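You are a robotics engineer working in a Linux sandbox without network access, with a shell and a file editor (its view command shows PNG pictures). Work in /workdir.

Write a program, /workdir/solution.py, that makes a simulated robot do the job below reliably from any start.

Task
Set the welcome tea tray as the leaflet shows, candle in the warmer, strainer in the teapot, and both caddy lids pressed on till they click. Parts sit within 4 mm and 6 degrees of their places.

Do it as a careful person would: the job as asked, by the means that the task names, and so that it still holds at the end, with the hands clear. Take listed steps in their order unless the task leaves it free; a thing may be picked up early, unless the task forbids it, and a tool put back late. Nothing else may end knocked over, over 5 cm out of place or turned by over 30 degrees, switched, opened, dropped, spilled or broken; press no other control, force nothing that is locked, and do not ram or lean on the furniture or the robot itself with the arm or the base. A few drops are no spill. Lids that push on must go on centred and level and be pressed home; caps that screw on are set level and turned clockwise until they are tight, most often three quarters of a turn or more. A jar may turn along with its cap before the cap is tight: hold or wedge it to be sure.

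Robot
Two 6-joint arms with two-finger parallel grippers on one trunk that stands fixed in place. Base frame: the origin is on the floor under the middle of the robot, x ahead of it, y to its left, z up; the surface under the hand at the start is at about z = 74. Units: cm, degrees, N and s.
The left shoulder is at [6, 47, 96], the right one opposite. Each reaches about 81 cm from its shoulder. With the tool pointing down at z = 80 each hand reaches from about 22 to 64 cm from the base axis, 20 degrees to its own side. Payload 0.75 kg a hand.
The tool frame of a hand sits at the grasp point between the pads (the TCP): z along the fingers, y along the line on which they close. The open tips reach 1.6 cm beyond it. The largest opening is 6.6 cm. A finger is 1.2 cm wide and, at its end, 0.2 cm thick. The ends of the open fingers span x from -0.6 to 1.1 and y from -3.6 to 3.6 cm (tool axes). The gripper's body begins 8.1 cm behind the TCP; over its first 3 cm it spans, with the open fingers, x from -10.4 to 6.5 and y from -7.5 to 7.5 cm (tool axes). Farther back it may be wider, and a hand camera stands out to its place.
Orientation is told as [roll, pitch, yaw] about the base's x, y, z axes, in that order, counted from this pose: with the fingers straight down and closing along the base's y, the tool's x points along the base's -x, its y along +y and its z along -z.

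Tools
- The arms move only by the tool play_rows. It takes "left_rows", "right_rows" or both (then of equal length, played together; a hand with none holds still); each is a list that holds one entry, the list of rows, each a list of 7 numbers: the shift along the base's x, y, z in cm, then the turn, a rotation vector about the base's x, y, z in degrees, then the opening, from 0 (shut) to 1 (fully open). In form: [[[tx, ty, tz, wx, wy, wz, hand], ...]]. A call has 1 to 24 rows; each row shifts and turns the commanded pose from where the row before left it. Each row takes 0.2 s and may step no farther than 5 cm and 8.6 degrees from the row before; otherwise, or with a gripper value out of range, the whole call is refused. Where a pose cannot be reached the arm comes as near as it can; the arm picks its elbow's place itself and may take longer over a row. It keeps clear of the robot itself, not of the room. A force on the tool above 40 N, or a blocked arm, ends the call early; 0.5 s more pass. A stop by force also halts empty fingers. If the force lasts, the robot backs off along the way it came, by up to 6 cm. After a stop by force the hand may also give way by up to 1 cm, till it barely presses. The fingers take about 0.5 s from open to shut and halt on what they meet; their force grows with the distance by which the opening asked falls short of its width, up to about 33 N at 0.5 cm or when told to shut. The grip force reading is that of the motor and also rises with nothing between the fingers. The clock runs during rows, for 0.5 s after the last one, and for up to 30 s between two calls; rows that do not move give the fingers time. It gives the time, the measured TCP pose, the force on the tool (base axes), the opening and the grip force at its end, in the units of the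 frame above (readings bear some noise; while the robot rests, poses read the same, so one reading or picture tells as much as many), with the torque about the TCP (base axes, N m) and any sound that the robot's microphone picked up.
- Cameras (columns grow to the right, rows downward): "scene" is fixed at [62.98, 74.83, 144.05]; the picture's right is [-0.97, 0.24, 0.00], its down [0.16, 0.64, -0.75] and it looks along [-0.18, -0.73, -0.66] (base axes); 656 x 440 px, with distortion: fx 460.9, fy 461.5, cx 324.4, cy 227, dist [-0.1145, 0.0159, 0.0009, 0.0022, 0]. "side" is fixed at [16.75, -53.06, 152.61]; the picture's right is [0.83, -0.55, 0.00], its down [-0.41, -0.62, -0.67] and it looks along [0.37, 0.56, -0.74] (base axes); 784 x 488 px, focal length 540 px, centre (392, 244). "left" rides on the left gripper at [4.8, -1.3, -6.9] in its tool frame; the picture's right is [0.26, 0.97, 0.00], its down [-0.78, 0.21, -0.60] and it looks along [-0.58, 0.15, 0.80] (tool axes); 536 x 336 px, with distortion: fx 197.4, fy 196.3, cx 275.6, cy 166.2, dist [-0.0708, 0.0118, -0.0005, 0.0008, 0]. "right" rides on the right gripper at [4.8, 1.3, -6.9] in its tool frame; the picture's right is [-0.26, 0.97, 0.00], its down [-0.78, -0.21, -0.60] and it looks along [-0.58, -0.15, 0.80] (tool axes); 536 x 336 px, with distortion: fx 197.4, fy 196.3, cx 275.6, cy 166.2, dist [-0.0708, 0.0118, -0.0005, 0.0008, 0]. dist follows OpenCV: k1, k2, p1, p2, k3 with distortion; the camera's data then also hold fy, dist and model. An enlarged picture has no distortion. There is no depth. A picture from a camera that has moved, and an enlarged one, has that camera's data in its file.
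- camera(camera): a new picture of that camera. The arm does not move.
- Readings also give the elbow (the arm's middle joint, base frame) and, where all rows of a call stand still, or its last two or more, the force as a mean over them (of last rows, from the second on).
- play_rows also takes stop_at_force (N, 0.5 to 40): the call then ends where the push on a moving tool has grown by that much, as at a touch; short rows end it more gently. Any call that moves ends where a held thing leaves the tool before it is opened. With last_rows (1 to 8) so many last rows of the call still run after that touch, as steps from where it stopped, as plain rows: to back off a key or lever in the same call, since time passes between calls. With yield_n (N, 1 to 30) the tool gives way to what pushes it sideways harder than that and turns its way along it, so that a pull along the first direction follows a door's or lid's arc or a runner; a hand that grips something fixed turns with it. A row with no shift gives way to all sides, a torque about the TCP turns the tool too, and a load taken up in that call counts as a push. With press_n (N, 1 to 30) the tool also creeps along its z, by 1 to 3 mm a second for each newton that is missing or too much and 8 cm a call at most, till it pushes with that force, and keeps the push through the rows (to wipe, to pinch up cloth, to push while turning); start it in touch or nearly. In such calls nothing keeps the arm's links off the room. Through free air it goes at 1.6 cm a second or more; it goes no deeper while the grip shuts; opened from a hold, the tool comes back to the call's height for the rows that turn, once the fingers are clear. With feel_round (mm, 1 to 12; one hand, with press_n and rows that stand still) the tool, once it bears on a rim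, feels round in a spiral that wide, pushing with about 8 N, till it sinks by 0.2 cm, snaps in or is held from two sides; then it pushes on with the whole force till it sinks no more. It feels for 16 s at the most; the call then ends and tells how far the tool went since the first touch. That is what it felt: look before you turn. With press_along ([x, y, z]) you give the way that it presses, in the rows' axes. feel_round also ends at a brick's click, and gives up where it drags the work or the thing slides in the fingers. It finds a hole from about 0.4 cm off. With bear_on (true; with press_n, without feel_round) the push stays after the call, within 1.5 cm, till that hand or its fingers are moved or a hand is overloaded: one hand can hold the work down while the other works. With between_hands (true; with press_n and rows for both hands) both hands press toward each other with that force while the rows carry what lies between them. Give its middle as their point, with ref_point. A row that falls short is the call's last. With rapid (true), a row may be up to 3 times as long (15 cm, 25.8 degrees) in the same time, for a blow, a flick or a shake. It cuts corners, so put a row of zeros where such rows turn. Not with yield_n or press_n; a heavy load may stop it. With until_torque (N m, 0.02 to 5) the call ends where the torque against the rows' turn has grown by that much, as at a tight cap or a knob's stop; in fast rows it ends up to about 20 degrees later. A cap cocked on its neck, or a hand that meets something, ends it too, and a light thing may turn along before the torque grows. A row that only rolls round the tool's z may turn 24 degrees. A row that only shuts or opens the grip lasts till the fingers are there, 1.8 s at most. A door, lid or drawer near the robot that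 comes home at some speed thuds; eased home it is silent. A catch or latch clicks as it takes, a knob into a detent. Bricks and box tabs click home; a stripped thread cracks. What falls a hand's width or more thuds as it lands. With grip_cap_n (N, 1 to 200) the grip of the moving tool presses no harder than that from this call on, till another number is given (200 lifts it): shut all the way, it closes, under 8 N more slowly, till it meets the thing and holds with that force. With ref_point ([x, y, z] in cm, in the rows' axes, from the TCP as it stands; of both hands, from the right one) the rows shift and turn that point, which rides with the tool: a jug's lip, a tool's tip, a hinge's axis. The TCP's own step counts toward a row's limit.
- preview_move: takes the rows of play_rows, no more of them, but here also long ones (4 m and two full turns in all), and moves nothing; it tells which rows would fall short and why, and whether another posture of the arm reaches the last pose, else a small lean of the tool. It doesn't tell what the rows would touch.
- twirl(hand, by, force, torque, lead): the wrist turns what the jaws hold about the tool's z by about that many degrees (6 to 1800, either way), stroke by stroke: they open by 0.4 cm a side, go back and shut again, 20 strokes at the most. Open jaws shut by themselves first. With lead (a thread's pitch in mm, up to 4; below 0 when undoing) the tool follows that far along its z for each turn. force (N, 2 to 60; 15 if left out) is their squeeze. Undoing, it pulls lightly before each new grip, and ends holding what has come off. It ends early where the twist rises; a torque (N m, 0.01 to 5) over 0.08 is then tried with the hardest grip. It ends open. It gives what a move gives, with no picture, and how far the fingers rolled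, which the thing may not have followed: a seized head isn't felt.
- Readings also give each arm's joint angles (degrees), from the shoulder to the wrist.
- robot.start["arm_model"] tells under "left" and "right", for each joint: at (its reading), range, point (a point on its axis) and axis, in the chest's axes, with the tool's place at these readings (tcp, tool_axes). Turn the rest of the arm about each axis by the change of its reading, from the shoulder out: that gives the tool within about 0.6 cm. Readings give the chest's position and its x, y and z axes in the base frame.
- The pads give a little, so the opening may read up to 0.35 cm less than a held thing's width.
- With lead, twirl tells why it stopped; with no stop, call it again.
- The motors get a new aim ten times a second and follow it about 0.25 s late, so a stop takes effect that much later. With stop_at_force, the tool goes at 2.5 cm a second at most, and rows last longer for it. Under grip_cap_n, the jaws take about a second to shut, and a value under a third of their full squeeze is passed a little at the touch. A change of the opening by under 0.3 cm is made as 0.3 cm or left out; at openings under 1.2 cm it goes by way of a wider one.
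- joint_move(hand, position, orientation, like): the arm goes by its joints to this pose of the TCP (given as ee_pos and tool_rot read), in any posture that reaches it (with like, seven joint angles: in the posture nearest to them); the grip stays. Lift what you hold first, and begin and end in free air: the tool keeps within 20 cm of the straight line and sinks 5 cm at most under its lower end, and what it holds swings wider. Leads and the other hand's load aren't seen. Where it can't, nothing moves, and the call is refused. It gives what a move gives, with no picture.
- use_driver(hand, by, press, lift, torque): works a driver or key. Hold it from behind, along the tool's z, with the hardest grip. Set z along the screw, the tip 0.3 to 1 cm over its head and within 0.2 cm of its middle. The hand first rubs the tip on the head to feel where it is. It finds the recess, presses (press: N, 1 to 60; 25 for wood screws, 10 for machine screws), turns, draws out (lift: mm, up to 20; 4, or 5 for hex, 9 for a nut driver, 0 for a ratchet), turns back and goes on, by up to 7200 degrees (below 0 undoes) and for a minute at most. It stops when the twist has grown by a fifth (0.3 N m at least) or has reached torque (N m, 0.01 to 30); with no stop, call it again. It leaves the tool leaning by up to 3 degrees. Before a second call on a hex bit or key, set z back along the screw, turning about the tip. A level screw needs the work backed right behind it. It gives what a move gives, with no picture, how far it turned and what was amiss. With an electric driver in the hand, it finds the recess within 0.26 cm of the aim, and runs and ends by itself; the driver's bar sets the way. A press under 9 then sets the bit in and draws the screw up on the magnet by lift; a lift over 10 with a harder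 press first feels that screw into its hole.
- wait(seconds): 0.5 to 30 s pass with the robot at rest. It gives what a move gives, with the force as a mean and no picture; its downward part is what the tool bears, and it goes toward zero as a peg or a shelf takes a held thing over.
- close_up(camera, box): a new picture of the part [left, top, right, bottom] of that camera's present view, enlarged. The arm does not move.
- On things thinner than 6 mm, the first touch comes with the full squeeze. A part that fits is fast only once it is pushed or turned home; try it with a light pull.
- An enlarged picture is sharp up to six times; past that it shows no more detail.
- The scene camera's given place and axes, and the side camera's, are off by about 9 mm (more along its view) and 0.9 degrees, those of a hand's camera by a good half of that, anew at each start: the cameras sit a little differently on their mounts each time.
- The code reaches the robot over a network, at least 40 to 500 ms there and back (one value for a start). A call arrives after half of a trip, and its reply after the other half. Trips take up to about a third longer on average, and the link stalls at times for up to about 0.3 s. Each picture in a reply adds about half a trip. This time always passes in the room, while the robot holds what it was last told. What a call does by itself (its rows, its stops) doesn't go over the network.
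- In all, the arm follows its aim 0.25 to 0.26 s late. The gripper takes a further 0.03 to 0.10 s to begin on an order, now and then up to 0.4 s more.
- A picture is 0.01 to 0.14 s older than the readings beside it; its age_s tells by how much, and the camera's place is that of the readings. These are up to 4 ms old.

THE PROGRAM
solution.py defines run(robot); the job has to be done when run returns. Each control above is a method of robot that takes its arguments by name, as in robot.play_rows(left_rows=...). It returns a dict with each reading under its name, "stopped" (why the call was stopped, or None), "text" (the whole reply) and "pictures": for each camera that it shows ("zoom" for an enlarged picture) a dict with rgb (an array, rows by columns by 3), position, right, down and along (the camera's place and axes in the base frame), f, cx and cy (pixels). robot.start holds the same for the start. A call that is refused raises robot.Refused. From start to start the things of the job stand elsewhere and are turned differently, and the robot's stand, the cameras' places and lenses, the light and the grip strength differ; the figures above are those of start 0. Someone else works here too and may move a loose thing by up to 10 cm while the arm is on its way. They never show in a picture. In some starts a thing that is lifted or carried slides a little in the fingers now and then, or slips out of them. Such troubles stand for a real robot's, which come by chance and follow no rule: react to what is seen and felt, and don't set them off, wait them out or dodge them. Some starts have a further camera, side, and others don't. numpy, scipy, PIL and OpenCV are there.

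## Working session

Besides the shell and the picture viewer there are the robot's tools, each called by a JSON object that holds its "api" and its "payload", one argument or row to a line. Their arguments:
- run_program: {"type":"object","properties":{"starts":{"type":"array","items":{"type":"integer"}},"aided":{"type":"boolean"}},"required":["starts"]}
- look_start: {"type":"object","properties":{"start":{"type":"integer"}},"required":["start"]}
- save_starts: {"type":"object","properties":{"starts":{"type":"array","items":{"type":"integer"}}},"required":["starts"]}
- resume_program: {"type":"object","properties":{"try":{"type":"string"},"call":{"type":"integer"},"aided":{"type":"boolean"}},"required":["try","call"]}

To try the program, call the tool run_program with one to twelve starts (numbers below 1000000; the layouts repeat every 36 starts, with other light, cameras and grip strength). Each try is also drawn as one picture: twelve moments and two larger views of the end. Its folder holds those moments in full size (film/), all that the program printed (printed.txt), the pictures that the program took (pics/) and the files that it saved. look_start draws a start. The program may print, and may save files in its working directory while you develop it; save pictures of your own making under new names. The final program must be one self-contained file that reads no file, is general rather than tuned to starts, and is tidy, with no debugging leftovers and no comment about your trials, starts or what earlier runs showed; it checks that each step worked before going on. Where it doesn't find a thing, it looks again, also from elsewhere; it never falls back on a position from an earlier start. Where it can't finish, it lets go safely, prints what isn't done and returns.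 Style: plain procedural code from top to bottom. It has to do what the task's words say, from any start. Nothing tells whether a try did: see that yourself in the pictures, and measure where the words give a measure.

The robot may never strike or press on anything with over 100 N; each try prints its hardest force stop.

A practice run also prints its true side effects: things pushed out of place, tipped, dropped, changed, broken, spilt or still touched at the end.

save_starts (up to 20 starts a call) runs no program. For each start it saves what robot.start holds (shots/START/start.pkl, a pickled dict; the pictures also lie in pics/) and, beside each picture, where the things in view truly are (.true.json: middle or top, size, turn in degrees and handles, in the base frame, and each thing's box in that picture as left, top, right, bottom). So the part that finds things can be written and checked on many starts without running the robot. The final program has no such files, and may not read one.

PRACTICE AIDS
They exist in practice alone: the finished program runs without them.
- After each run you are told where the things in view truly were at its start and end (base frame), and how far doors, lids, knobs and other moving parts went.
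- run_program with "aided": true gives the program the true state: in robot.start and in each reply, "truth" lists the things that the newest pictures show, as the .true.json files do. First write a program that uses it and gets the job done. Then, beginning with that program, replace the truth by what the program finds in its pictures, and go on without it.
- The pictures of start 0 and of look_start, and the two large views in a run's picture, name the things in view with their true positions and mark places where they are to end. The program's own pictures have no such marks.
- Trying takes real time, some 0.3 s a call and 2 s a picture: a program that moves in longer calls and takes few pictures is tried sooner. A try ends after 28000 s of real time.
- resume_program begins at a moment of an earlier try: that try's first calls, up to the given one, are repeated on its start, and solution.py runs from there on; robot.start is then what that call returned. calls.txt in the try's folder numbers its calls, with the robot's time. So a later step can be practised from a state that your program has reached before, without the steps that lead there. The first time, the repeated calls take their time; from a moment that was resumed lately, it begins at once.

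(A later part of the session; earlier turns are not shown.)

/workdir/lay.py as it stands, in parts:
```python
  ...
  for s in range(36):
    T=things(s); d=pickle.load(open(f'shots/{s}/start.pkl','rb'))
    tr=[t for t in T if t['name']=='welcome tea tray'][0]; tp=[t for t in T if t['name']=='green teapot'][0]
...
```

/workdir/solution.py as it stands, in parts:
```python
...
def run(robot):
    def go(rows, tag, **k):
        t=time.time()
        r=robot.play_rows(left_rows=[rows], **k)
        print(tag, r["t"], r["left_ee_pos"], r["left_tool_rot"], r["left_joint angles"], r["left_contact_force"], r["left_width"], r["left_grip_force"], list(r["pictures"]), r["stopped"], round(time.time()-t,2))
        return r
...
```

```bash
cd /workdir; cat > kin.py <<'EOF'
import numpy as np
from scipy.spatial.transform import Rotation
DOWN = np.diag([-1.0, 1.0, -1.0])
UPPER, BEND, FORE, HAND = np.hypot(30, 6), np.degrees(np.arctan2(6, 30)), 30.0, 20.0
SH = {"left": np.array([6., 47., 96.]), "right": np.array([6., -47., 96.])}
def rot(axis, deg):
    return Rotation.from_rotvec(np.radians(deg) * np.eye(3)["xyz".index(axis)]).as_matrix()
def pose(R, p):
    T = np.eye(4); T[:3, :3] = R; T[:3, 3] = p; return T
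def read(pos, rpy):
    return pose(Rotation.from_euler("xyz", rpy, degrees=True).as_matrix() @ DOWN, pos)
def fk(h, q):
    s = -1 if h == "left" else 1
    A = rot("z", s * q[0])
    e = SH[h] + A @ rot("y", q[1] + BEND) @ [0, 0, UPPER]
    F = A @ rot("y", q[1] + q[2])
    w = e + F @ [0, 0, FORE]
    R = F @ rot("z", s * q[3]) @ rot("y", q[4]) @ rot("z", s * q[5])
    return pose(R, w + R[:, 2] * HAND)
def ik(h, T):
    s = -1 if h == "left" else 1
    w = T[:3, 3] - T[:3, 2] * HAND - SH[h]
    az = np.degrees(np.arctan2(w[1], w[0])); r = np.hypot(w[0], w[1]); d = np.linalg.norm(w)
    el = np.degrees(np.arccos(np.clip((d * d - UPPER ** 2 - FORE ** 2) / (2 * UPPER * FORE), -1, 1)))
    up = np.degrees(np.arctan2(r, w[2]) - np.arctan2(FORE * np.sin(np.radians(el)), UPPER + FORE * np.cos(np.radians(el))))
    M = (rot("z", az) @ rot("y", up + el)).T @ T[:3, :3]
    a, b, c = Rotation.from_matrix(M).as_euler("ZYZ", degrees=True)
    return np.array([s * az, up - BEND, el + BEND, s * a, b, s * c])
EOF
cat > /tmp/a.py <<'EOF'
import sys; sys.path.insert(0,'/workdir')
from kin import *
import re,pickle
np.set_printoptions(precision=2,suppress=True,linewidth=200)
for s in (0,5,13):
  d=pickle.load(open(f'shots/{s}/start.pkl','rb'))
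  for h in ('left','right'):
    m=d['arm_model'][h]; q=np.delete(m['at'],2)
    print(fk(h,q)[:3,3]-d[h+'_ee_pos'], np.abs(fk(h,q)[:3,:3].T-np.array(m['tool_axes'])).max(), ik(h,read(d[h+'_ee_pos'],d[h+'_tool_rot']))-q, np.array(m['axis'][4])@(np.array(m['point'][5])-m['point'][3]), np.array(m['axis'][6])@np.array(m['tool_axes'][2]))
C=read([38.41,16.27,98.02],[0.8,1.0,-0.2])
for l in open('runs/005_start0/printed.txt'):
    m=re.match(r'(\S+) ([\d.]+) (\[.*?\]) (\[.*?\]) (\[.*?\]) (\[.*?\])',l)
    if not m: continue
    tag=m[1]
    if tag=='12,4,-8': C[:3,3]+=[12,4,-8]
    elif tag[0] in 'xyz' and tag[1] in '+-': C['xyz'.index(tag[0]),3]+=float(tag[1:])
    q=np.delete(eval(m[5]),2); qc=ik('left',C); q2=ik('left',read(eval(m[3]),eval(m[4])))
    print(tag.ljust(8),qc,q2,q2-qc,np.array(eval(m[3]))-C[:3,3],m[6])
EOF
python3 /tmp/a.py
```

```text
[ 0.03 -0.02 -0.03] 0.0007859888455197736 [ 0.   -0.08  0.05  0.    0.03  0.06] -30.001989000000002 -1.0000814900000001
[ 0.01  0.03 -0.05] 0.0009338943194131233 [ 0.   -0.1   0.03 -0.05  0.04  0.05] 30.002383000000002 1.00005442
[ 0.04 -0.02 -0.05] 0.0008418128579889723 [-0.01 -0.12  0.08  0.03  0.01  0.08] -29.996923000000002 -1.0000224500000001
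[ 0.   -0.03 -0.02] 0.000837488873959364 [ 0.03 -0.07  0.05  0.   -0.04  0.06] 29.989565 0.9999484900000001
[ 0.01 -0.01 -0.06] 0.0008293653362583739 [-0.01 -0.07 -0.02  0.02  0.06  0.02] -29.996022000000004 -1.0000538
[ 0.03 -0.03 -0.03] 0.0008173680470238559 [ 0.01 -0.13  0.11 -0.03 -0.03  0.11] 29.999581000000003 0.9999958500000001
zero     [43.43 18.98 79.45  0.1  82.84 43.21] [43.42 18.93 79.54  0.1  82.95 43.2 ] [-0.01 -0.06  0.09 -0.    0.11 -0.01] [-0.05  0.06  0.  ] [-4.0, 3.6, -0.8]
zero     [43.43 18.98 79.45  0.1  82.84 43.21] [43.43 18.94 79.52  0.1  82.96 43.21] [-0.   -0.04  0.07 -0.    0.12 -0.  ] [-0.05  0.05  0.  ] [-3.9, 3.0, -1.0]
12,4,-8  [31.11 37.24 64.76 -0.18 79.27 30.94] [31.22 36.56 66.3   0.01 78.88 31.41] [ 0.11 -0.68  1.55  0.19 -0.39  0.47] [-0.52  0.12 -0.17] [-9.2, 5.2, -0.7]
zero     [31.11 37.24 64.76 -0.18 79.27 30.94] [31.2  36.75 66.02  0.04 78.85 31.29] [ 0.09 -0.5   1.26  0.22 -0.42  0.35] [-0.41  0.06 -0.19] [-7.6, 3.9, -0.1]
zero     [31.11 37.24 64.76 -0.18 79.27 30.94] [31.21 36.72 66.07 -0.01 78.74 31.31] [ 0.1  -0.53  1.31  0.17 -0.53  0.37] [-0.39  0.06 -0.19] [-7.9, 4.5, -1.4]
x+.1     [31.05 37.44 64.41 -0.18 79.42 30.88] [31.21 36.87 65.68 -0.01 78.98 31.21] [ 0.16 -0.57  1.27  0.17 -0.45  0.32] [-0.42  0.02 -0.13] [-10.1, 7.3, -1.4]
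x+.1     [31.   37.63 64.06 -0.18 79.58 30.82] [31.24 37.12 65.17 -0.01 79.23 31.13] [ 0.24 -0.52  1.12  0.17 -0.35  0.31] [-0.43 -0.06 -0.1 ] [-9.7, 5.9, -0.3]
x+.1     [30.94 37.83 63.7  -0.18 79.73 30.77] [31.22 37.31 64.83 -0.01 79.38 31.11] [ 0.28 -0.52  1.13  0.17 -0.35  0.35] [-0.45 -0.09 -0.1 ] [-10.9, 5.3, 0.2]
x+.1     [30.88 38.03 63.35 -0.18 79.89 30.71] [31.16 37.35 64.78  0.07 79.34 30.94] [ 0.28 -0.68  1.43  0.25 -0.55  0.23] [-0.51 -0.09 -0.11] [-7.9, 3.6, -0.1]
x+.1     [30.83 38.23 62.99 -0.18 80.05 30.66] [31.07 37.36 64.77  0.02 79.26 30.96] [ 0.24 -0.88  1.78  0.2  -0.78  0.31] [-0.53 -0.02 -0.11] [-10.0, 5.9, 0.0]
x+.1     [30.77 38.43 62.63 -0.18 80.21 30.6 ] [31.05 37.77 63.76  0.02 79.86 30.94] [ 0.28 -0.66  1.13  0.2  -0.35  0.34] [-0.44 -0.11  0.03] [-10.0, 6.0, -0.8]
x-.1     [30.83 38.23 62.99 -0.18 80.05 30.66] [31.04 37.79 63.72  0.02 79.88 30.93] [ 0.22 -0.44  0.74  0.2  -0.17  0.28] [-0.33 -0.11  0.03] [-10.5, 5.2, -1.3]
x-.1     [30.88 38.03 63.35 -0.18 79.89 30.71] [31.01 37.73 63.86  0.09 79.52 30.89] [ 0.13 -0.3   0.52  0.27 -0.37  0.18] [-0.17 -0.14  0.01] [1.0, -1.1, 1.1]
x-.1     [30.94 37.83 63.7  -0.18 79.73 30.77] [31.04 37.75 63.86 -0.   79.56 30.94] [ 0.1  -0.09  0.15  0.18 -0.17  0.17] [-0.08 -0.13  0.  ] [-2.4, 1.2, 1.0]
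x-.1     [31.   37.63 64.06 -0.18 79.58 30.82] [31.01 37.81 63.91  0.05 79.53 30.89] [ 0.01  0.18 -0.15  0.23 -0.05  0.07] [ 0.01 -0.11 -0.09] [5.2, -2.8, 1.5]
x-.1     [31.05 37.44 64.41 -0.18 79.42 30.88] [31.   37.81 64.09  0.05 79.35 30.88] [-0.06  0.38 -0.32  0.23 -0.07 -0.  ] [ 0.1  -0.09 -0.18] [5.1, -4.7, 0.3]
x-.1     [31.11 37.24 64.76 -0.18 79.27 30.94] [31.01 37.79 65.04  0.05 79.   30.89] [-0.1   0.55  0.29  0.23 -0.27 -0.05] [-0.08  0.06 -0.64] [8.6, -5.0, -0.2]
x-.1     [31.17 37.05 65.1  -0.17 79.12 30.99] [31.   37.79 65.1   0.05 78.95 30.88] [-0.16  0.74 -0.01  0.22 -0.17 -0.11] [ 0.02  0.07 -0.67] [9.2, -4.9, 0.2]
x-.1     [31.22 36.85 65.45 -0.17 78.97 31.05] [31.01 37.8  65.47  0.07 78.78 30.88] [-0.21  0.95  0.03  0.24 -0.19 -0.17] [ 0.01  0.12 -0.87] [10.0, -6.1, -1.0]
y+.1     [31.13 36.74 65.65 -0.18 78.88 30.96] [31.01 37.7  65.92  0.03 78.58 30.88] [-0.12  0.96  0.27  0.21 -0.3  -0.08] [-0.09  0.1  -1.  ] [11.0, -6.7, -1.0]
y+.1     [31.04 36.62 65.86 -0.18 78.79 30.86] [31.01 37.54 66.11  0.03 78.55 30.88] [-0.03  0.92  0.25  0.21 -0.24  0.02] [-0.14  0.03 -0.95] [11.4, -6.9, -0.9]
y+.1     [30.94 36.51 66.07 -0.18 78.7  30.77] [30.99 37.43 66.42  0.08 78.43 30.85] [ 0.04  0.92  0.36  0.26 -0.27  0.08] [-0.22 -0.02 -1.01] [11.2, -6.4, 0.5]
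y+.1     [30.85 36.39 66.27 -0.18 78.61 30.68] [30.99 37.19 66.88  0.08 78.2  30.86] [ 0.15  0.8   0.61  0.27 -0.4   0.18] [-0.32 -0.07 -1.03] [10.4, -7.3, -1.3]
y+.1     [30.75 36.28 66.47 -0.18 78.52 30.58] [30.99 37.18 66.89  0.08 78.21 30.85] [ 0.23  0.9   0.42  0.27 -0.31  0.26] [-0.32 -0.16 -1.02] [6.0, -3.7, -1.4]
y+.1     [30.66 36.16 66.67 -0.19 78.43 30.49] [30.9  37.16 66.97  0.03 78.07 30.78] [ 0.25  0.99  0.3   0.22 -0.36  0.29] [-0.26 -0.19 -1.04] [6.7, -6.5, -1.6]
y-.1     [30.75 36.28 66.47 -0.18 78.52 30.58] [30.9  37.13 67.03  0.03 78.03 30.78] [ 0.15  0.85  0.56  0.21 -0.49  0.19] [-0.27 -0.08 -1.05] [9.4, -6.6, -1.5]
y-.1     [30.85 36.39 66.27 -0.18 78.61 30.68] [30.91 37.15 66.93  0.05 78.34 30.78] [ 0.06  0.75  0.66  0.23 -0.27  0.1 ] [-0.33  0.04 -1.01] [1.4, -1.0, -3.2]
y-.1     [30.94 36.51 66.07 -0.18 78.7  30.77] [30.91 37.13 66.9   0.05 78.39 30.78] [-0.03  0.62  0.84  0.23 -0.31  0.01] [-0.33  0.14 -0.98] [-1.2, 0.5, -3.0]
y-.1     [31.04 36.62 65.86 -0.18 78.79 30.86] [30.91 37.1  66.84  0.05 78.48 30.78] [-0.13  0.48  0.98  0.22 -0.31 -0.09] [-0.33  0.24 -0.92] [-2.5, 1.9, -2.7]
y-.1     [31.13 36.74 65.65 -0.18 78.88 30.96] [30.88 37.06 66.78  0.08 78.44 30.74] [-0.25  0.33  1.13  0.26 -0.44 -0.22] [-0.28  0.33 -0.86] [-4.4, 2.5, -2.2]
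y-.1     [31.22 36.85 65.45 -0.17 78.97 31.05] [30.92 37.03 66.6   0.03 78.57 30.79] [-0.31  0.18  1.15  0.2  -0.4  -0.26] [-0.25  0.39 -0.74] [-3.9, 3.9, -3.0]
y-.1     [31.32 36.97 65.24 -0.17 79.06 31.14] [30.92 37.02 66.22  0.06 78.82 30.79] [-0.4   0.05  0.98  0.24 -0.24 -0.35] [-0.18  0.43 -0.54] [-5.6, 3.7, -1.4]
y-.1     [31.41 37.09 65.03 -0.17 79.15 31.24] [31.   36.99 66.08  0.05 78.77 30.88] [-0.41 -0.1   1.05  0.22 -0.39 -0.36] [-0.14  0.43 -0.44] [-6.3, 4.6, -1.6]
z+.15    [31.41 37.02 64.86 -0.17 79.39 31.24] [31.12 36.99 65.69  0.09 79.02 30.99] [-0.29 -0.03  0.82  0.26 -0.36 -0.25] [-0.12  0.28 -0.39] [-3.8, 3.1, -0.7]
z+.15    [31.41 36.95 64.7  -0.17 79.63 31.24] [31.12 37.03 65.56  0.11 79.33 30.98] [-0.29  0.08  0.86  0.28 -0.29 -0.25] [-0.17  0.3  -0.51] [-6.0, 4.6, -2.0]
z+.15    [31.41 36.88 64.53 -0.17 79.86 31.24] [31.17 37.   65.56  0.02 79.42 31.05] [-0.24  0.12  1.03  0.19 -0.45 -0.19] [-0.2   0.3  -0.63] [-3.5, 4.1, -2.6]
z+.15    [31.41 36.81 64.36 -0.17 80.1  31.24] [31.15 36.93 65.48  0.07 79.65 31.02] [-0.26  0.13  1.12  0.24 -0.46 -0.22] [-0.23  0.32 -0.68] [-5.5, 3.5, -2.5]
z+.15    [31.41 36.74 64.19 -0.17 80.34 31.23] [31.14 37.01 65.03  0.07 80.02 31.01] [-0.27  0.27  0.85  0.24 -0.33 -0.22] [-0.17  0.29 -0.67] [-4.9, 4.5, -1.3]
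z+.15    [31.41 36.67 64.01 -0.17 80.58 31.23] [31.15 36.98 64.93  0.07 80.15 31.02] [-0.26  0.31  0.91  0.24 -0.43 -0.21] [-0.17  0.28 -0.74] [1.8, 0.2, -2.1]
z+.15    [31.41 36.61 63.84 -0.17 80.82 31.23] [31.18 36.87 65.13  0.04 80.2  31.05] [-0.23  0.26  1.29  0.21 -0.63 -0.18] [-0.26  0.32 -0.89] [-1.6, 1.6, -1.8]
z+.15    [31.41 36.54 63.66 -0.17 81.07 31.23] [31.19 36.98 64.63  0.09 80.66 31.05] [-0.22  0.44  0.98  0.26 -0.4  -0.18] [-0.23  0.27 -0.89] [-3.8, 3.3, -3.8]
z-.15    [31.41 36.61 63.84 -0.17 80.82 31.23] [31.16 36.93 64.34  0.11 80.66 31.03] [-0.25  0.32  0.5   0.28 -0.17 -0.2 ] [-0.1   0.21 -0.54] [-5.4, 3.8, -2.9]
z-.15    [31.41 36.67 64.01 -0.17 80.58 31.23] [31.19 36.99 64.18  0.05 80.67 30.97] [-0.22  0.32  0.16  0.22  0.08 -0.26] [-0.05  0.17 -0.37] [0.8, -0.5, -1.0]
z-.15    [31.41 36.74 64.19 -0.17 80.34 31.23] [31.19 36.91 64.41  0.07 80.15 30.97] [-0.23  0.17  0.22  0.24 -0.19 -0.27] [ 0.02  0.13 -0.27] [6.6, -4.0, 1.7]
z-.15    [31.41 36.81 64.36 -0.17 80.1  31.24] [31.21 36.92 64.76  0.07 79.79 30.99] [-0.2   0.11  0.4   0.24 -0.31 -0.25] [-0.02  0.13 -0.31] [6.4, -3.6, 1.2]
z-.15    [31.41 36.88 64.53 -0.17 79.86 31.24] [31.19 36.9  65.02  0.07 79.56 30.97] [-0.22  0.02  0.49  0.24 -0.31 -0.27] [-0.04  0.16 -0.27] [0.2, -0.3, 0.1]
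z-.15    [31.41 36.95 64.7  -0.17 79.63 31.24] [31.22 36.89 65.03  0.02 79.47 31.01] [-0.19 -0.05  0.33  0.19 -0.16 -0.23] [-0.02  0.14 -0.12] [0.0, -1.4, 0.9]
z-.15    [31.41 37.02 64.86 -0.17 79.39 31.24] [31.22 36.98 65.16  0.05 79.11 31.  ] [-0.19 -0.04  0.3   0.22 -0.28 -0.23] [ 0.02  0.1  -0.12] [5.9, -2.4, 1.7]
z-.15    [31.41 37.09 65.03 -0.17 79.15 31.24] [31.19 36.95 65.6   0.11 78.78 30.97] [-0.22 -0.13  0.57  0.27 -0.37 -0.27] [-0.05  0.15 -0.17] [4.0, -2.2, 0.8]
shut     [31.41 37.09 65.03 -0.17 79.15 31.24] [31.27 36.95 65.89  0.05 78.42 31.05] [-0.14 -0.14  0.86  0.22 -0.74 -0.19] [-0.08  0.11 -0.31] [7.3, -3.8, 1.2]
half     [31.41 37.09 65.03 -0.17 79.15 31.24] [31.25 37.   65.82  0.11 78.51 31.03] [-0.16 -0.08  0.8   0.28 -0.64 -0.21] [-0.09  0.11 -0.33] [7.2, -3.5, 0.4]
zero     [31.41 37.09 65.03 -0.17 79.15 31.24] [31.52 25.22 91.1  -0.81 45.79  2.68] [  0.11 -11.87  26.07  -0.64 -33.36 -28.56] [-0.42  0.31 -1.77] [8.3, -4.8, -1.6]
```

```bash
cd /workdir; cat > exp1.py <<'EOF'
import json, time
def tool(p, az, tilt):
    return pose(rot("z", az) @ rot("y", -tilt) @ DOWN, p)
def run(robot):
    t0=time.time()
    S=robot.start
    cmd={h:read(S[h+"_ee_pos"],S[h+"_tool_rot"]) for h in SH}
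    qc={h:ik(h,cmd[h]) for h in SH}
    print("TRUTH",json.dumps(S["truth"]))
    def go(qs,tag,n=None,op=1.0,extra=0):
        if n is None:
            n=1
            while True:
                ok=True
                for h in qs:
                    P=[fk(h,qc[h]+(qs[h]-qc[h])*i/n) for i in range(n+1)]
                    for a,b in zip(P,P[1:]):
                        if np.linalg.norm(a[:3,3]-b[:3,3])>4 or np.degrees(Rotation.from_matrix(b[:3,:3]@a[:3,:3].T).magnitude())>8: ok=False
                if ok: break
                n+=1
        rows={}
        for h in qs:
            R=[]
            for i in range(1,n+1):
                b=fk(h,qc[h]+(qs[h]-qc[h])*i/n); a=cmd[h]
                R.append([*(b[:3,3]-a[:3,3]),*np.degrees(Rotation.from_matrix(b[:3,:3]@a[:3,:3].T).as_rotvec()),op]); cmd[h]=b
            rows[h]=[[float(v) for v in r] for r in R]+[[0,0,0,0,0,0,op]]*extra; qc[h]=qs[h]
        for k in range(0,n+extra,24):
            r=robot.play_rows(**{h+"_rows":[rows[h][k:k+24]] for h in rows})
        print("MOVE",json.dumps(dict(tag=tag,t=r["t"],stopped=r["stopped"],**{h:dict(qc=list(np.round(qc[h],3)),pos=r[h+"_ee_pos"],rot=r[h+"_tool_rot"],q=r[h+"_joint angles"],f=r[h+"_contact_force"]) for h in qs})))
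        return r
    rng=np.random.default_rng(1)
    tray=[t for t in S["truth"] if t["name"]=="welcome tea tray"][0]["centre"]
    L=[(40,22,100,0,0),(50,25,90,0,10),(58,16,92,0,25),(36,14,88,0,0),(45,16,88,50,0),(45,16,88,-60,0),(60,20,88,0,35),(52,14,94,-20,20),(66,20,90,0,50),(38,30,88,0,0),(46,20,96,150,0),(44,18,96,0,-10)]
    for i,(x,y,z,da,tilt) in enumerate(L):
        qs={}
        for h,s in (("left",1),("right",-1)):
            p=np.array([x,s*y,z],float); az=np.degrees(np.arctan2(p[1]-SH[h][1],p[0]-6))
            qs[h]=ik(h,tool(p,az+s*da,tilt))
        go(qs,f"go{i}")
        for h in qs: robot.camera(camera=h)
        if i in (1,2,3,6):
            for k in range(3):
                go({h:qs[h]+rng.choice([-1,1],6)*[1,2,2,1,1,1] for h in qs},f"wig{i}",n=1)
            go({h:qc[h] for h in qs},f"rest{i}",n=3)
            for h in qs: robot.camera(camera=h)
    print("REAL",time.time()-t0)
EOF
cat kin.py exp1.py > solution.py; python3 - <<'EOF'
exec(open('/workdir/solution.py').read())
L=[(40,22,100,0,0),(50,25,90,0,10),(58,16,92,0,25),(36,14,88,0,0),(45,16,88,50,0),(45,16,88,-60,0),(60,20,88,0,35),(52,14,94,-20,20),(66,20,90,0,50),(38,30,88,0,0),(46,20,96,150,0),(44,18,96,0,-10)]
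for x,y,z,da,t in L:
    az=np.degrees(np.arctan2(y-47,x-6)); print(np.round(ik('left',tool([x,y,z],az+da,t)),1))
EOF
```

```text
[36.3 12.7 84.8 -0.  82.5  0. ]
[26.6 24.4 87.4  0.  58.2 -0. ]
[30.8 36.8 65.4 -0.  52.8  0. ]
[47.7 23.8 92.   0.  64.2 -0. ]
[38.5 33.2 75.8  0.  70.9 50. ]
[ 38.5  33.2  75.8  -0.   70.9 -60. ]
[26.6 34.3 81.4  0.  29.3 -0. ]
[ 33.   31.5  69.4   8.7  60.8 -25.7]
[24.2 38.5 76.9  0.  14.6 -0. ]
[ 28.   10.1 113.2  -0.   56.7   0. ]
[ 34.   26.1  72.2  -0.   81.7 150. ]
[37.3 33.  61.3 -0.  95.8 -0. ]
```

{"api": "run_program", "payload": {
  "starts": [0,2,7,40],
  "aided": true
}}

```text
start 0: the program crashed; ended at 23 s after 26 calls; force stops 0; side effects: none; picture: runs/006_start0/film.png
truly, at the start (base frame, cm): welcome tea tray middle [55.1, 6.9, 75.0], turned -85.0 degrees; teapot warmer middle [37.6, 32.6, 76.1], turned 144.0 degrees; warmer candle middle [34.7, 22.6, 74.8], turned -84.0 degrees; steel warmer ring middle [52.0, 32.1, 74.8], turned -78.0 degrees; green teapot middle [64.3, 32.5, 77.7], turned 90.0 degrees; tea strainer middle [36.6, 8.8, 76.5], turned 107.0 degrees; teapot lid middle [49.5, -15.2, 75.5], turned 125.0 degrees; white tea cup middle [74.3, -20.4, 76.6], turned -106.0 degrees; white tea cup middle [70.8, -31.0, 76.6], turned 100.0 degrees; milk portion middle [52.4, -29.4, 75.2], turned -109.0 degrees; milk portion middle [50.0, -23.0, 75.2], turned 27.0 degrees; green tea caddy middle [42.1, -23.4, 77.0], turned -92.0 degrees; red tea caddy middle [38.0, -16.4, 77.0], turned 148.0 degrees; caddy lid middle [43.1, -30.6, 74.8], turned -140.0 degrees; caddy lid middle [59.6, -16.1, 74.8], turned -30.0 degrees; thin red candle middle [44.3, -39.0, 77.9], turned 90.0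 degrees
truly, at the end (base frame, cm): welcome tea tray middle [55.1, 6.9, 75.0], turned -85.0 degrees; teapot warmer middle [37.6, 32.6, 76.1], turned 144.0 degrees; warmer candle middle [34.7, 22.6, 74.8], turned -84.0 degrees; steel warmer ring middle [52.0, 32.1, 74.8], turned -78.0 degrees; green teapot middle [64.3, 32.5, 77.7], turned 90.0 degrees; tea strainer middle [36.6, 8.8, 76.5], turned 107.0 degrees; teapot lid middle [49.5, -15.2, 75.5], turned 125.0 degrees; white tea cup middle [74.3, -20.4, 76.6], turned -106.0 degrees; white tea cup middle [70.8, -31.0, 76.6], turned 100.0 degrees; milk portion middle [52.4, -29.4, 75.2], turned -109.0 degrees; milk portion middle [50.0, -23.0, 75.2], turned 27.0 degrees; green tea caddy middle [42.1, -23.4, 77.0], turned -92.0 degrees; red tea caddy middle [38.0, -16.4, 77.0], turned 148.0 degrees; caddy lid middle [43.1, -30.6, 74.8], turned -140.0 degrees; caddy lid middle [59.6, -16.1, 74.8], turned -30.0 degrees; thin red candle middle [44.3, -39.0, 77.9], turned 90.0 degrees
"t": 16.3, "stopped": null, "left": {"qc": [29.801, 38.757, 63.402, -1.0, 51.841, 1.0], "pos": [59.04, 16.81, 91.04], "rot": [-0.5, -25.3, -29.3], "q": [29.5, 38.3, 0.0, 64.7, 0.6, 51.7, -0.2], "f": [-10.6, 7.4, -0.3]}, "right": {"qc": [29.801, 38.757, 63.402, 1.0, 53.841, 1.0], "pos": [58.6, -16.61, 90.56], "rot": [1.9, -23.3, 28.4], "q": [29.5, 39.2, 0.0, 63.5, 1.8, 54.0, -0.1], "f": [-11.0, -6.8, -1.7]}}
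MOVE {"tag": "rest2", "t": 17.7, "stopped": null, "left": {"qc": [29.801, 38.757, 63.402, -1.0, 51.841, 1.0], "pos": [59.08, 16.85, 91.05], "rot": [-0.5, -25.3, -29.3], "q": [29.5, 38.3, 0.0, 64.7, 0.5, 51.7, -0.2], "f": [-10.5, 7.1, 0.2]}, "right": {"qc": [29.801, 38.757, 63.402, 1.0, 53.841, 1.0], "pos": [58.67, -16.57, 90.54], "rot": [1.9, -23.3, 28.4], "q": [29.5, 39.4, 0.0, 63.2, 1.8, 54.1, 0.0], "f": [-10.6, -6.4, -0.3]}}
MOVE {"tag": "go3", "t": 20.9, "stopped": null, "left": {"qc": [47.726, 23.763, 91.999, 0.0, 64.238, -0.0], "pos": [35.96, 14.44, 87.47], "rot": [-1.0, 0.6, -47.5], "q": [46.9, 24.1, 0.0, 92.7, 1.1, 63.8, -1.0], "f": [6.9, -6.2, -2.4]}, "right": {"qc": [47.726, 23.763, 91.999, 0.0, 64.238, -0.0], "pos": [36.49, -13.69, 87.32], "rot": [0.8, 0.7, 47.3], "q": [47.2, 25.8, 0.0, 90.1, 0.9, 64.8, -0.6], "f": [6.6, 7.1, -2.2]}}
MOVE {"tag": "wig3", "t": 22.9, "stopped": null, "left": {"qc": [46.726, 21.763, 93.999, 1.0, 65.238, -1.0], "pos": [35.26, 15.41, 88.09], "rot": [-1.4, 1.5, -47.5], "q": [46.6, 22.1, 0.0, 94.6, 1.5, 64.9, -1.7], "f": [6.3, -6.4, -2.6]}, "right": {"qc": [46.726, 21.763, 89.999, 1.0, 65.238, 1.0], "pos": [36.71, -13.58, 89.42], "rot": [1.6, -1.1, 45.9], "q": [46.7, 23.5, 0.0, 89.6, 1.7, 65.9, 0.1], "f": [-0.5, 0.1, -3.1]}}
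Traceback (most recent call last):
  File "solution.py", line 72, in run
    go({h:qs[h]+rng.choice([-1,1],6)*[1,2,2,1,1,1] for h in qs},f"wig{i}",n=1)
    ~~^^^^^^^^^^^^^^^^^^^^^^^^^^^^^^^^^^^^^^^^^^^^^^^^^^^^^^^^^^^^^^^^^^^^^^^^
  File "solution.py", line 57, in go
    r=robot.play_rows(**{h+"_rows":[rows[h][k:k+24]] for h in rows})
Refused: row 1 steps farther than a row can; nothing moved

start 2: the program crashed; ended at 16 s after 26 calls; force stops 0; side effects: none; picture: runs/006_start2/film.png
truly, at the start (base frame, cm): welcome tea tray middle [52.5, 2.0, 75.0], turned -95.0 degrees; teapot warmer middle [33.7, 21.7, 76.1], turned 98.0 degrees; warmer candle middle [36.9, -1.3, 74.8], turned 175.0 degrees; steel warmer ring middle [46.8, 29.8, 74.8], turned 125.0 degrees; green teapot middle [59.6, 27.2, 77.7], turned 88.0 degrees; tea strainer middle [35.2, 9.2, 76.5], turned 81.0 degrees; teapot lid middle [34.7, -11.5, 75.5], turned -110.0 degrees; white tea cup middle [53.2, -22.0, 76.6], turned -172.0 degrees; white tea cup middle [66.2, -36.0, 76.6], turned 135.0 degrees; milk portion middle [35.2, -19.1, 75.2], turned 97.0 degrees; milk portion middle [72.0, -21.7, 75.2], turned 93.0 degrees; green tea caddy middle [46.9, -29.9, 77.0], turned -53.0 degrees; red tea caddy middle [38.4, -37.9, 77.0], turned -169.0 degrees; caddy lid middle [44.6, -18.0, 74.8], turned 3.0 degrees; caddy lid middle [32.0, -29.2, 74.8], turned -150.0 degrees; thin red candle middle [39.3, -44.0, 77.9], turned 90.0 degrees
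truly, at the end (base frame, cm): welcome tea tray middle [52.5, 2.0, 75.0], turned -95.0 degrees; teapot warmer middle [33.7, 21.7, 76.1], turned 98.0 degrees; warmer candle middle [36.9, -1.3, 74.8], turned 175.0 degrees; steel warmer ring middle [46.8, 29.8, 74.8], turned 125.0 degrees; green teapot middle [59.6, 27.2, 77.7], turned 88.0 degrees; tea strainer middle [35.2, 9.2, 76.5], turned 81.0 degrees; teapot lid middle [34.7, -11.5, 75.5], turned -110.0 degrees; white tea cup middle [53.2, -22.0, 76.6], turned -172.0 degrees; white tea cup middle [66.2, -36.0, 76.6], turned 135.0 degrees; milk portion middle [35.2, -19.1, 75.2], turned 97.0 degrees; milk portion middle [72.0, -21.7, 75.2], turned 93.0 degrees; green tea caddy middle [46.9, -29.9, 77.0], turned -53.0 degrees; red tea caddy middle [38.4, -37.9, 77.0], turned -169.0 degrees; caddy lid middle [44.6, -18.0, 74.8], turned 3.0 degrees; caddy lid middle [32.0, -29.2, 74.8], turned -150.0 degrees; leaf sprig middle [34.3, 42.0, 76.4], turned -96.0 degrees
wig2", "t": 11.8, "stopped": null, "left": {"qc": [29.801, 38.757, 63.402, -1.0, 51.841, 1.0], "pos": [59.23, 16.59, 90.93], "rot": [-0.6, -25.3, -29.5], "q": [29.6, 39.0, 0.0, 63.8, 0.7, 52.0, -0.4], "f": [7.1, -4.0, 1.8]}, "right": {"qc": [29.801, 38.757, 63.402, 1.0, 53.841, 1.0], "pos": [58.5, -16.4, 90.79], "rot": [2.2, -23.1, 28.4], "q": [29.7, 39.3, 0.0, 62.8, 2.1, 54.8, -0.1], "f": [-10.8, -5.9, -0.5]}}
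MOVE {"tag": "rest2", "t": 13.0, "stopped": null, "left": {"qc": [29.801, 38.757, 63.402, -1.0, 51.841, 1.0], "pos": [59.22, 16.6, 90.91], "rot": [-0.6, -25.3, -29.5], "q": [29.5, 39.0, 0.0, 63.8, 0.7, 52.0, -0.4], "f": [5.4, -4.2, 1.4]}, "right": {"qc": [29.801, 38.757, 63.402, 1.0, 53.841, 1.0], "pos": [58.53, -16.36, 90.77], "rot": [2.3, -23.0, 28.3], "q": [29.7, 39.5, 0.0, 62.5, 2.1, 55.1, -0.1], "f": [-7.6, -4.8, -0.8]}}
MOVE {"tag": "go3", "t": 15.3, "stopped": null, "left": {"qc": [47.726, 23.763, 91.999, 0.0, 64.238, -0.0], "pos": [36.14, 13.98, 87.9], "rot": [-1.3, 0.7, -47.5], "q": [47.1, 24.5, 0.0, 91.0, 1.4, 65.2, -1.1], "f": [6.5, -8.0, -0.7]}, "right": {"qc": [47.726, 23.763, 91.999, 0.0, 64.238, -0.0], "pos": [35.87, -14.4, 87.48], "rot": [1.2, 1.0, 47.2], "q": [47.0, 24.3, 0.0, 92.4, 1.3, 64.4, -0.8], "f": [6.4, 6.6, -1.7]}}
MOVE {"tag": "wig3", "t": 16.3, "stopped": null, "left": {"qc": [46.726, 21.763, 93.999, 1.0, 65.238, -1.0], "pos": [35.21, 15.02, 88.47], "rot": [-1.8, 1.7, -47.7], "q": [46.8, 22.4, 0.0, 93.4, 2.0, 66.0, -1.7], "f": [5.8, -6.6, -2.2]}, "right": {"qc": [46.726, 21.763, 89.999, 1.0, 65.238, 1.0], "pos": [36.41, -14.06, 89.56], "rot": [1.7, -1.1, 45.9], "q": [46.5, 22.4, 0.0, 91.2, 1.9, 65.4, -0.2], "f": [0.4, 0.0, -4.3]}}
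Traceback (most recent call last):
  File "solution.py", line 72, in run
    go({h:qs[h]+rng.choice([-1,1],6)*[1,2,2,1,1,1] for h in qs},f"wig{i}",n=1)
    ~~^^^^^^^^^^^^^^^^^^^^^^^^^^^^^^^^^^^^^^^^^^^^^^^^^^^^^^^^^^^^^^^^^^^^^^^^
  File "solution.py", line 57, in go
    r=robot.play_rows(**{h+"_rows":[rows[h][k:k+24]] for h in rows})
Refused: row 1 steps farther than a row can; nothing moved

start 7: the program crashed; ended at 16 s after 26 calls; force stops 0; side effects: none; picture: runs/006_start7/film.png
truly, at the start (base frame, cm): welcome tea tray middle [50.7, 1.1, 75.0], turned -86.0 degrees; teapot warmer middle [34.7, 26.2, 76.1], turned 14.0 degrees; warmer candle middle [32.5, 11.9, 74.8], turned -139.0 degrees; steel warmer ring middle [47.9, 26.2, 74.8], turned 105.0 degrees; green teapot middle [62.8, 26.8, 77.7], turned 96.0 degrees; tea strainer middle [30.8, 4.2, 76.5], turned 88.0 degrees; teapot lid middle [34.9, -4.5, 75.5], turned 7.0 degrees; white tea cup middle [57.1, -26.4, 76.6], turned -4.0 degrees; white tea cup middle [64.5, -35.0, 76.6], turned -24.0 degrees; milk portion middle [32.8, -26.1, 75.2], turned 141.0 degrees; milk portion middle [28.0, -4.1, 75.2], turned -52.0 degrees; green tea caddy middle [31.8, -15.5, 77.0], turned -17.0 degrees; red tea caddy middle [45.0, -22.0, 77.0], turned -176.0 degrees; caddy lid middle [39.5, -34.7, 74.8], turned 87.0 degrees; caddy lid middle [52.2, -35.1, 74.8], turned -83.0 degrees; thin red candle middle [39.3, -44.0, 77.9], turned 90.0 degrees
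truly, at the end (base frame, cm): welcome tea tray middle [50.7, 1.1, 75.0], turned -86.0 degrees; teapot warmer middle [34.7, 26.2, 76.1], turned 14.0 degrees; warmer candle middle [32.5, 11.9, 74.8], turned -139.0 degrees; steel warmer ring middle [47.9, 26.2, 74.8], turned 105.0 degrees; green teapot middle [62.8, 26.8, 77.7], turned 96.0 degrees; tea strainer middle [30.8, 4.2, 76.5], turned 88.0 degrees; teapot lid middle [34.9, -4.5, 75.5], turned 7.0 degrees; white tea cup middle [57.1, -26.4, 76.6], turned -4.0 degrees; white tea cup middle [64.5, -35.0, 76.6], turned -24.0 degrees; milk portion middle [32.8, -26.1, 75.2], turned 141.0 degrees; milk portion middle [28.0, -4.1, 75.2], turned -52.0 degrees; green tea caddy middle [31.8, -15.5, 77.0], turned -17.0 degrees; red tea caddy middle [45.0, -22.0, 77.0], turned -176.0 degrees; caddy lid middle [39.5, -34.7, 74.8], turned 87.0 degrees; caddy lid middle [52.2, -35.1, 74.8], turned -83.0 degrees; leaf sprig middle [34.3, 42.0, 76.4], turned -96.0 degrees
, "t": 11.7, "stopped": null, "left": {"qc": [29.801, 38.757, 63.402, -1.0, 51.841, 1.0], "pos": [59.07, 16.72, 90.84], "rot": [-0.7, -25.1, -29.5], "q": [29.5, 38.7, 0.0, 64.4, 0.9, 51.9, -0.6], "f": [-6.3, 4.5, 0.3]}, "right": {"qc": [29.801, 38.757, 63.402, 1.0, 53.841, 1.0], "pos": [58.29, -16.63, 90.58], "rot": [2.0, -23.3, 28.5], "q": [29.7, 38.6, 0.0, 64.5, 1.9, 53.7, -0.1], "f": [-10.0, -4.4, -0.1]}}
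MOVE {"tag": "rest2", "t": 12.9, "stopped": null, "left": {"qc": [29.801, 38.757, 63.402, -1.0, 51.841, 1.0], "pos": [59.08, 16.72, 90.84], "rot": [-0.7, -25.1, -29.5], "q": [29.5, 38.7, 0.0, 64.3, 0.9, 51.9, -0.6], "f": [-6.1, 3.3, 0.4]}, "right": {"qc": [29.801, 38.757, 63.402, 1.0, 53.841, 1.0], "pos": [58.32, -16.61, 90.62], "rot": [2.0, -23.2, 28.5], "q": [29.7, 38.7, 0.0, 64.2, 1.9, 54.0, -0.1], "f": [-10.4, -6.1, -1.2]}}
MOVE {"tag": "go3", "t": 15.1, "stopped": null, "left": {"qc": [47.726, 23.763, 91.999, 0.0, 64.238, -0.0], "pos": [35.96, 14.39, 87.71], "rot": [-1.1, 0.8, -47.3], "q": [46.9, 24.1, 0.0, 92.1, 1.2, 64.6, -0.9], "f": [6.6, -5.8, -2.1]}, "right": {"qc": [47.726, 23.763, 91.999, 0.0, 64.238, -0.0], "pos": [35.73, -14.31, 87.31], "rot": [0.9, 0.8, 47.4], "q": [47.3, 24.3, 0.0, 92.7, 1.0, 63.9, -0.6], "f": [7.0, 5.8, -2.0]}}
MOVE {"tag": "wig3", "t": 16.1, "stopped": null, "left": {"qc": [46.726, 21.763, 93.999, 1.0, 65.238, -1.0], "pos": [35.09, 15.24, 88.31], "rot": [-2.0, 2.0, -47.3], "q": [46.6, 22.2, 0.0, 94.0, 2.1, 65.8, -1.7], "f": [5.8, -6.8, -2.4]}, "right": {"qc": [46.726, 21.763, 89.999, 1.0, 65.238, 1.0], "pos": [36.22, -13.79, 89.41], "rot": [1.4, -1.2, 46.1], "q": [47.1, 22.6, 0.0, 91.1, 1.5, 65.2, 0.3], "f": [0.1, 0.9, -4.6]}}
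Traceback (most recent call last):
  File "solution.py", line 72, in run
    go({h:qs[h]+rng.choice([-1,1],6)*[1,2,2,1,1,1] for h in qs},f"wig{i}",n=1)
    ~~^^^^^^^^^^^^^^^^^^^^^^^^^^^^^^^^^^^^^^^^^^^^^^^^^^^^^^^^^^^^^^^^^^^^^^^^
  File "solution.py", line 57, in go
    r=robot.play_rows(**{h+"_rows":[rows[h][k:k+24]] for h in rows})
Refused: row 1 steps farther than a row can; nothing moved

start 40: the program crashed; ended at 21 s after 26 calls; force stops 0; side effects: none; picture: runs/006_start40/film.png
truly, at the start (base frame, cm): welcome tea tray middle [51.2, -1.4, 75.0], turned -90.0 degrees; teapot warmer middle [30.2, 22.0, 76.1], turned 144.0 degrees; warmer candle middle [35.9, 7.6, 74.8], turned 33.0 degrees; steel warmer ring middle [44.3, 22.2, 74.8], turned 169.0 degrees; green teapot middle [59.3, 22.5, 77.7], turned 90.0 degrees; tea strainer middle [33.2, -2.0, 76.5], turned 96.0 degrees; teapot lid middle [36.5, -9.7, 75.5], turned 88.0 degrees; white tea cup middle [52.0, -26.2, 76.6], turned 46.0 degrees; white tea cup middle [49.5, -41.0, 76.6], turned 73.0 degrees; milk portion middle [32.0, -19.9, 75.2], turned -88.0 degrees; milk portion middle [30.6, -35.6, 75.2], turned 152.0 degrees; green tea caddy middle [60.4, -29.5, 77.0], turned -71.0 degrees; red tea caddy middle [38.4, -22.7, 77.0], turned -110.0 degrees; caddy lid middle [70.7, -35.6, 74.8], turned 66.0 degrees; caddy lid middle [39.6, -38.5, 74.8], turned -5.0 degrees; thin red candle middle [44.3, -49.0, 77.9], turned 90.0 degrees
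truly, at the end (base frame, cm): welcome tea tray middle [51.2, -1.4, 75.0], turned -90.0 degrees; teapot warmer middle [30.2, 22.0, 76.1], turned 144.0 degrees; warmer candle middle [35.9, 7.6, 74.8], turned 33.0 degrees; steel warmer ring middle [44.3, 22.2, 74.8], turned 169.0 degrees; green teapot middle [59.3, 22.5, 77.7], turned 90.0 degrees; tea strainer middle [33.2, -2.0, 76.5], turned 96.0 degrees; teapot lid middle [36.5, -9.7, 75.5], turned 88.0 degrees; white tea cup middle [52.0, -26.2, 76.6], turned 46.0 degrees; white tea cup middle [49.5, -41.0, 76.6], turned 73.0 degrees; milk portion middle [32.0, -19.9, 75.2], turned -88.0 degrees; milk portion middle [30.6, -35.6, 75.2], turned 152.0 degrees; green tea caddy middle [60.4, -29.5, 77.0], turned -71.0 degrees; red tea caddy middle [38.4, -22.7, 77.0], turned -110.0 degrees; caddy lid middle [70.7, -35.6, 74.8], turned 66.0 degrees; caddy lid middle [39.6, -38.5, 74.8], turned -5.0 degrees; leaf sprig middle [34.3, 37.0, 76.4], turned -96.0 degrees
"t": 14.8, "stopped": null, "left": {"qc": [29.801, 38.757, 63.402, -1.0, 51.841, 1.0], "pos": [58.98, 16.65, 91.04], "rot": [-0.6, -25.0, -29.8], "q": [29.6, 38.6, 0.0, 64.0, 0.8, 52.5, -0.7], "f": [-9.4, 5.1, -0.6]}, "right": {"qc": [29.801, 38.757, 63.402, 1.0, 53.841, 1.0], "pos": [58.38, -16.72, 90.61], "rot": [1.8, -23.6, 28.5], "q": [29.6, 38.4, 0.0, 64.9, 1.7, 53.1, -0.1], "f": [-10.3, -6.7, -1.4]}}
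MOVE {"tag": "rest2", "t": 16.2, "stopped": null, "left": {"qc": [29.801, 38.757, 63.402, -1.0, 51.841, 1.0], "pos": [59.06, 16.71, 91.06], "rot": [-0.6, -25.0, -29.7], "q": [29.5, 38.6, 0.0, 64.0, 0.8, 52.5, -0.7], "f": [-10.0, 5.7, -0.7]}, "right": {"qc": [29.801, 38.757, 63.402, 1.0, 53.841, 1.0], "pos": [58.44, -16.69, 90.66], "rot": [1.9, -23.7, 28.4], "q": [29.6, 38.5, 0.0, 64.7, 1.8, 53.2, -0.1], "f": [-10.4, -5.7, -0.9]}}
MOVE {"tag": "go3", "t": 18.9, "stopped": null, "left": {"qc": [47.726, 23.763, 91.999, 0.0, 64.238, -0.0], "pos": [36.02, 14.16, 87.61], "rot": [-1.1, 0.9, -47.5], "q": [47.1, 24.5, 0.0, 91.7, 1.2, 64.7, -1.0], "f": [6.9, -8.0, -2.2]}, "right": {"qc": [47.726, 23.763, 91.999, 0.0, 64.238, -0.0], "pos": [36.1, -14.11, 87.41], "rot": [0.6, 0.5, 47.2], "q": [47.3, 24.7, 0.0, 91.9, 0.7, 64.0, -0.3], "f": [6.0, 6.9, -2.5]}}
MOVE {"tag": "wig3", "t": 20.4, "stopped": null, "left": {"qc": [46.726, 21.763, 93.999, 1.0, 65.238, -1.0], "pos": [35.25, 15.19, 88.23], "rot": [-1.8, 1.7, -47.6], "q": [46.5, 22.4, 0.0, 93.9, 2.0, 65.6, -1.9], "f": [6.9, -8.2, -2.0]}, "right": {"qc": [46.726, 21.763, 89.999, 1.0, 65.238, 1.0], "pos": [36.62, -13.94, 89.5], "rot": [1.3, -1.4, 45.8], "q": [46.6, 22.7, 0.0, 90.8, 1.4, 65.2, 0.1], "f": [0.9, -0.3, -4.4]}}
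Traceback (most recent call last):
  File "solution.py", line 72, in run
    go({h:qs[h]+rng.choice([-1,1],6)*[1,2,2,1,1,1] for h in qs},f"wig{i}",n=1)
    ~~^^^^^^^^^^^^^^^^^^^^^^^^^^^^^^^^^^^^^^^^^^^^^^^^^^^^^^^^^^^^^^^^^^^^^^^^
  File "solution.py", line 57, in go
    r=robot.play_rows(**{h+"_rows":[rows[h][k:k+24]] for h in rows})
Refused: row 1 steps farther than a row can; nothing moved
```

```bash
cd /workdir; ls runs; grep -h REAL runs/*/printed.txt
```

```text
003_start0
004_start5
005_start0
006_start0
006_start2
006_start40
006_start7
```

```bash
cd /workdir; python3 - <<'EOF'
s=open('exp1.py').read()
s=s.replace('''    cmd={h:read(S[h+"_ee_pos"],S[h+"_tool_rot"]) for h in SH}
''','''    LOG=open("log.txt","w")
    def print(*a): LOG.write(" ".join(map(str,a))+"\\n"); LOG.flush()
    cmd={}
    for h,s in (("left",1),("right",-1)):
        robot.joint_move(hand=h,position=[38,s*22,102],orientation=[0,0,0]); cmd[h]=read([38,s*22,102],[0,0,0])
''')
s=s.replace('''            for k in range(3):
                go({h:qs[h]+rng.choice([-1,1],6)*[1,2,2,1,1,1] for h in qs},f"wig{i}",n=1)
            go({h:qc[h] for h in qs},f"rest{i}",n=3)
            for h in qs: robot.camera(camera=h)
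''','''            sg=rng.choice([-1,1],6)*[1,0,0,1,1,1]+np.array([0,1,-1,0,0,0])
            for k in (1,-1):
                go({h:qs[h]+k*sg*[2,2.5,3.5,2,2,2] for h in qs},f"wig{i}")
                go({h:qs[h] for h in qs},f"back{i}")
                go({h:qc[h] for h in qs},f"rest{i}",n=3)
                for h in qs: robot.camera(camera=h)
''').replace("in (1,2,3,6)","in (1,2,3,6,8)")
open('exp1.py','w').write(s)
EOF
cat kin.py exp1.py > solution.py
```

```text
(no output)
```

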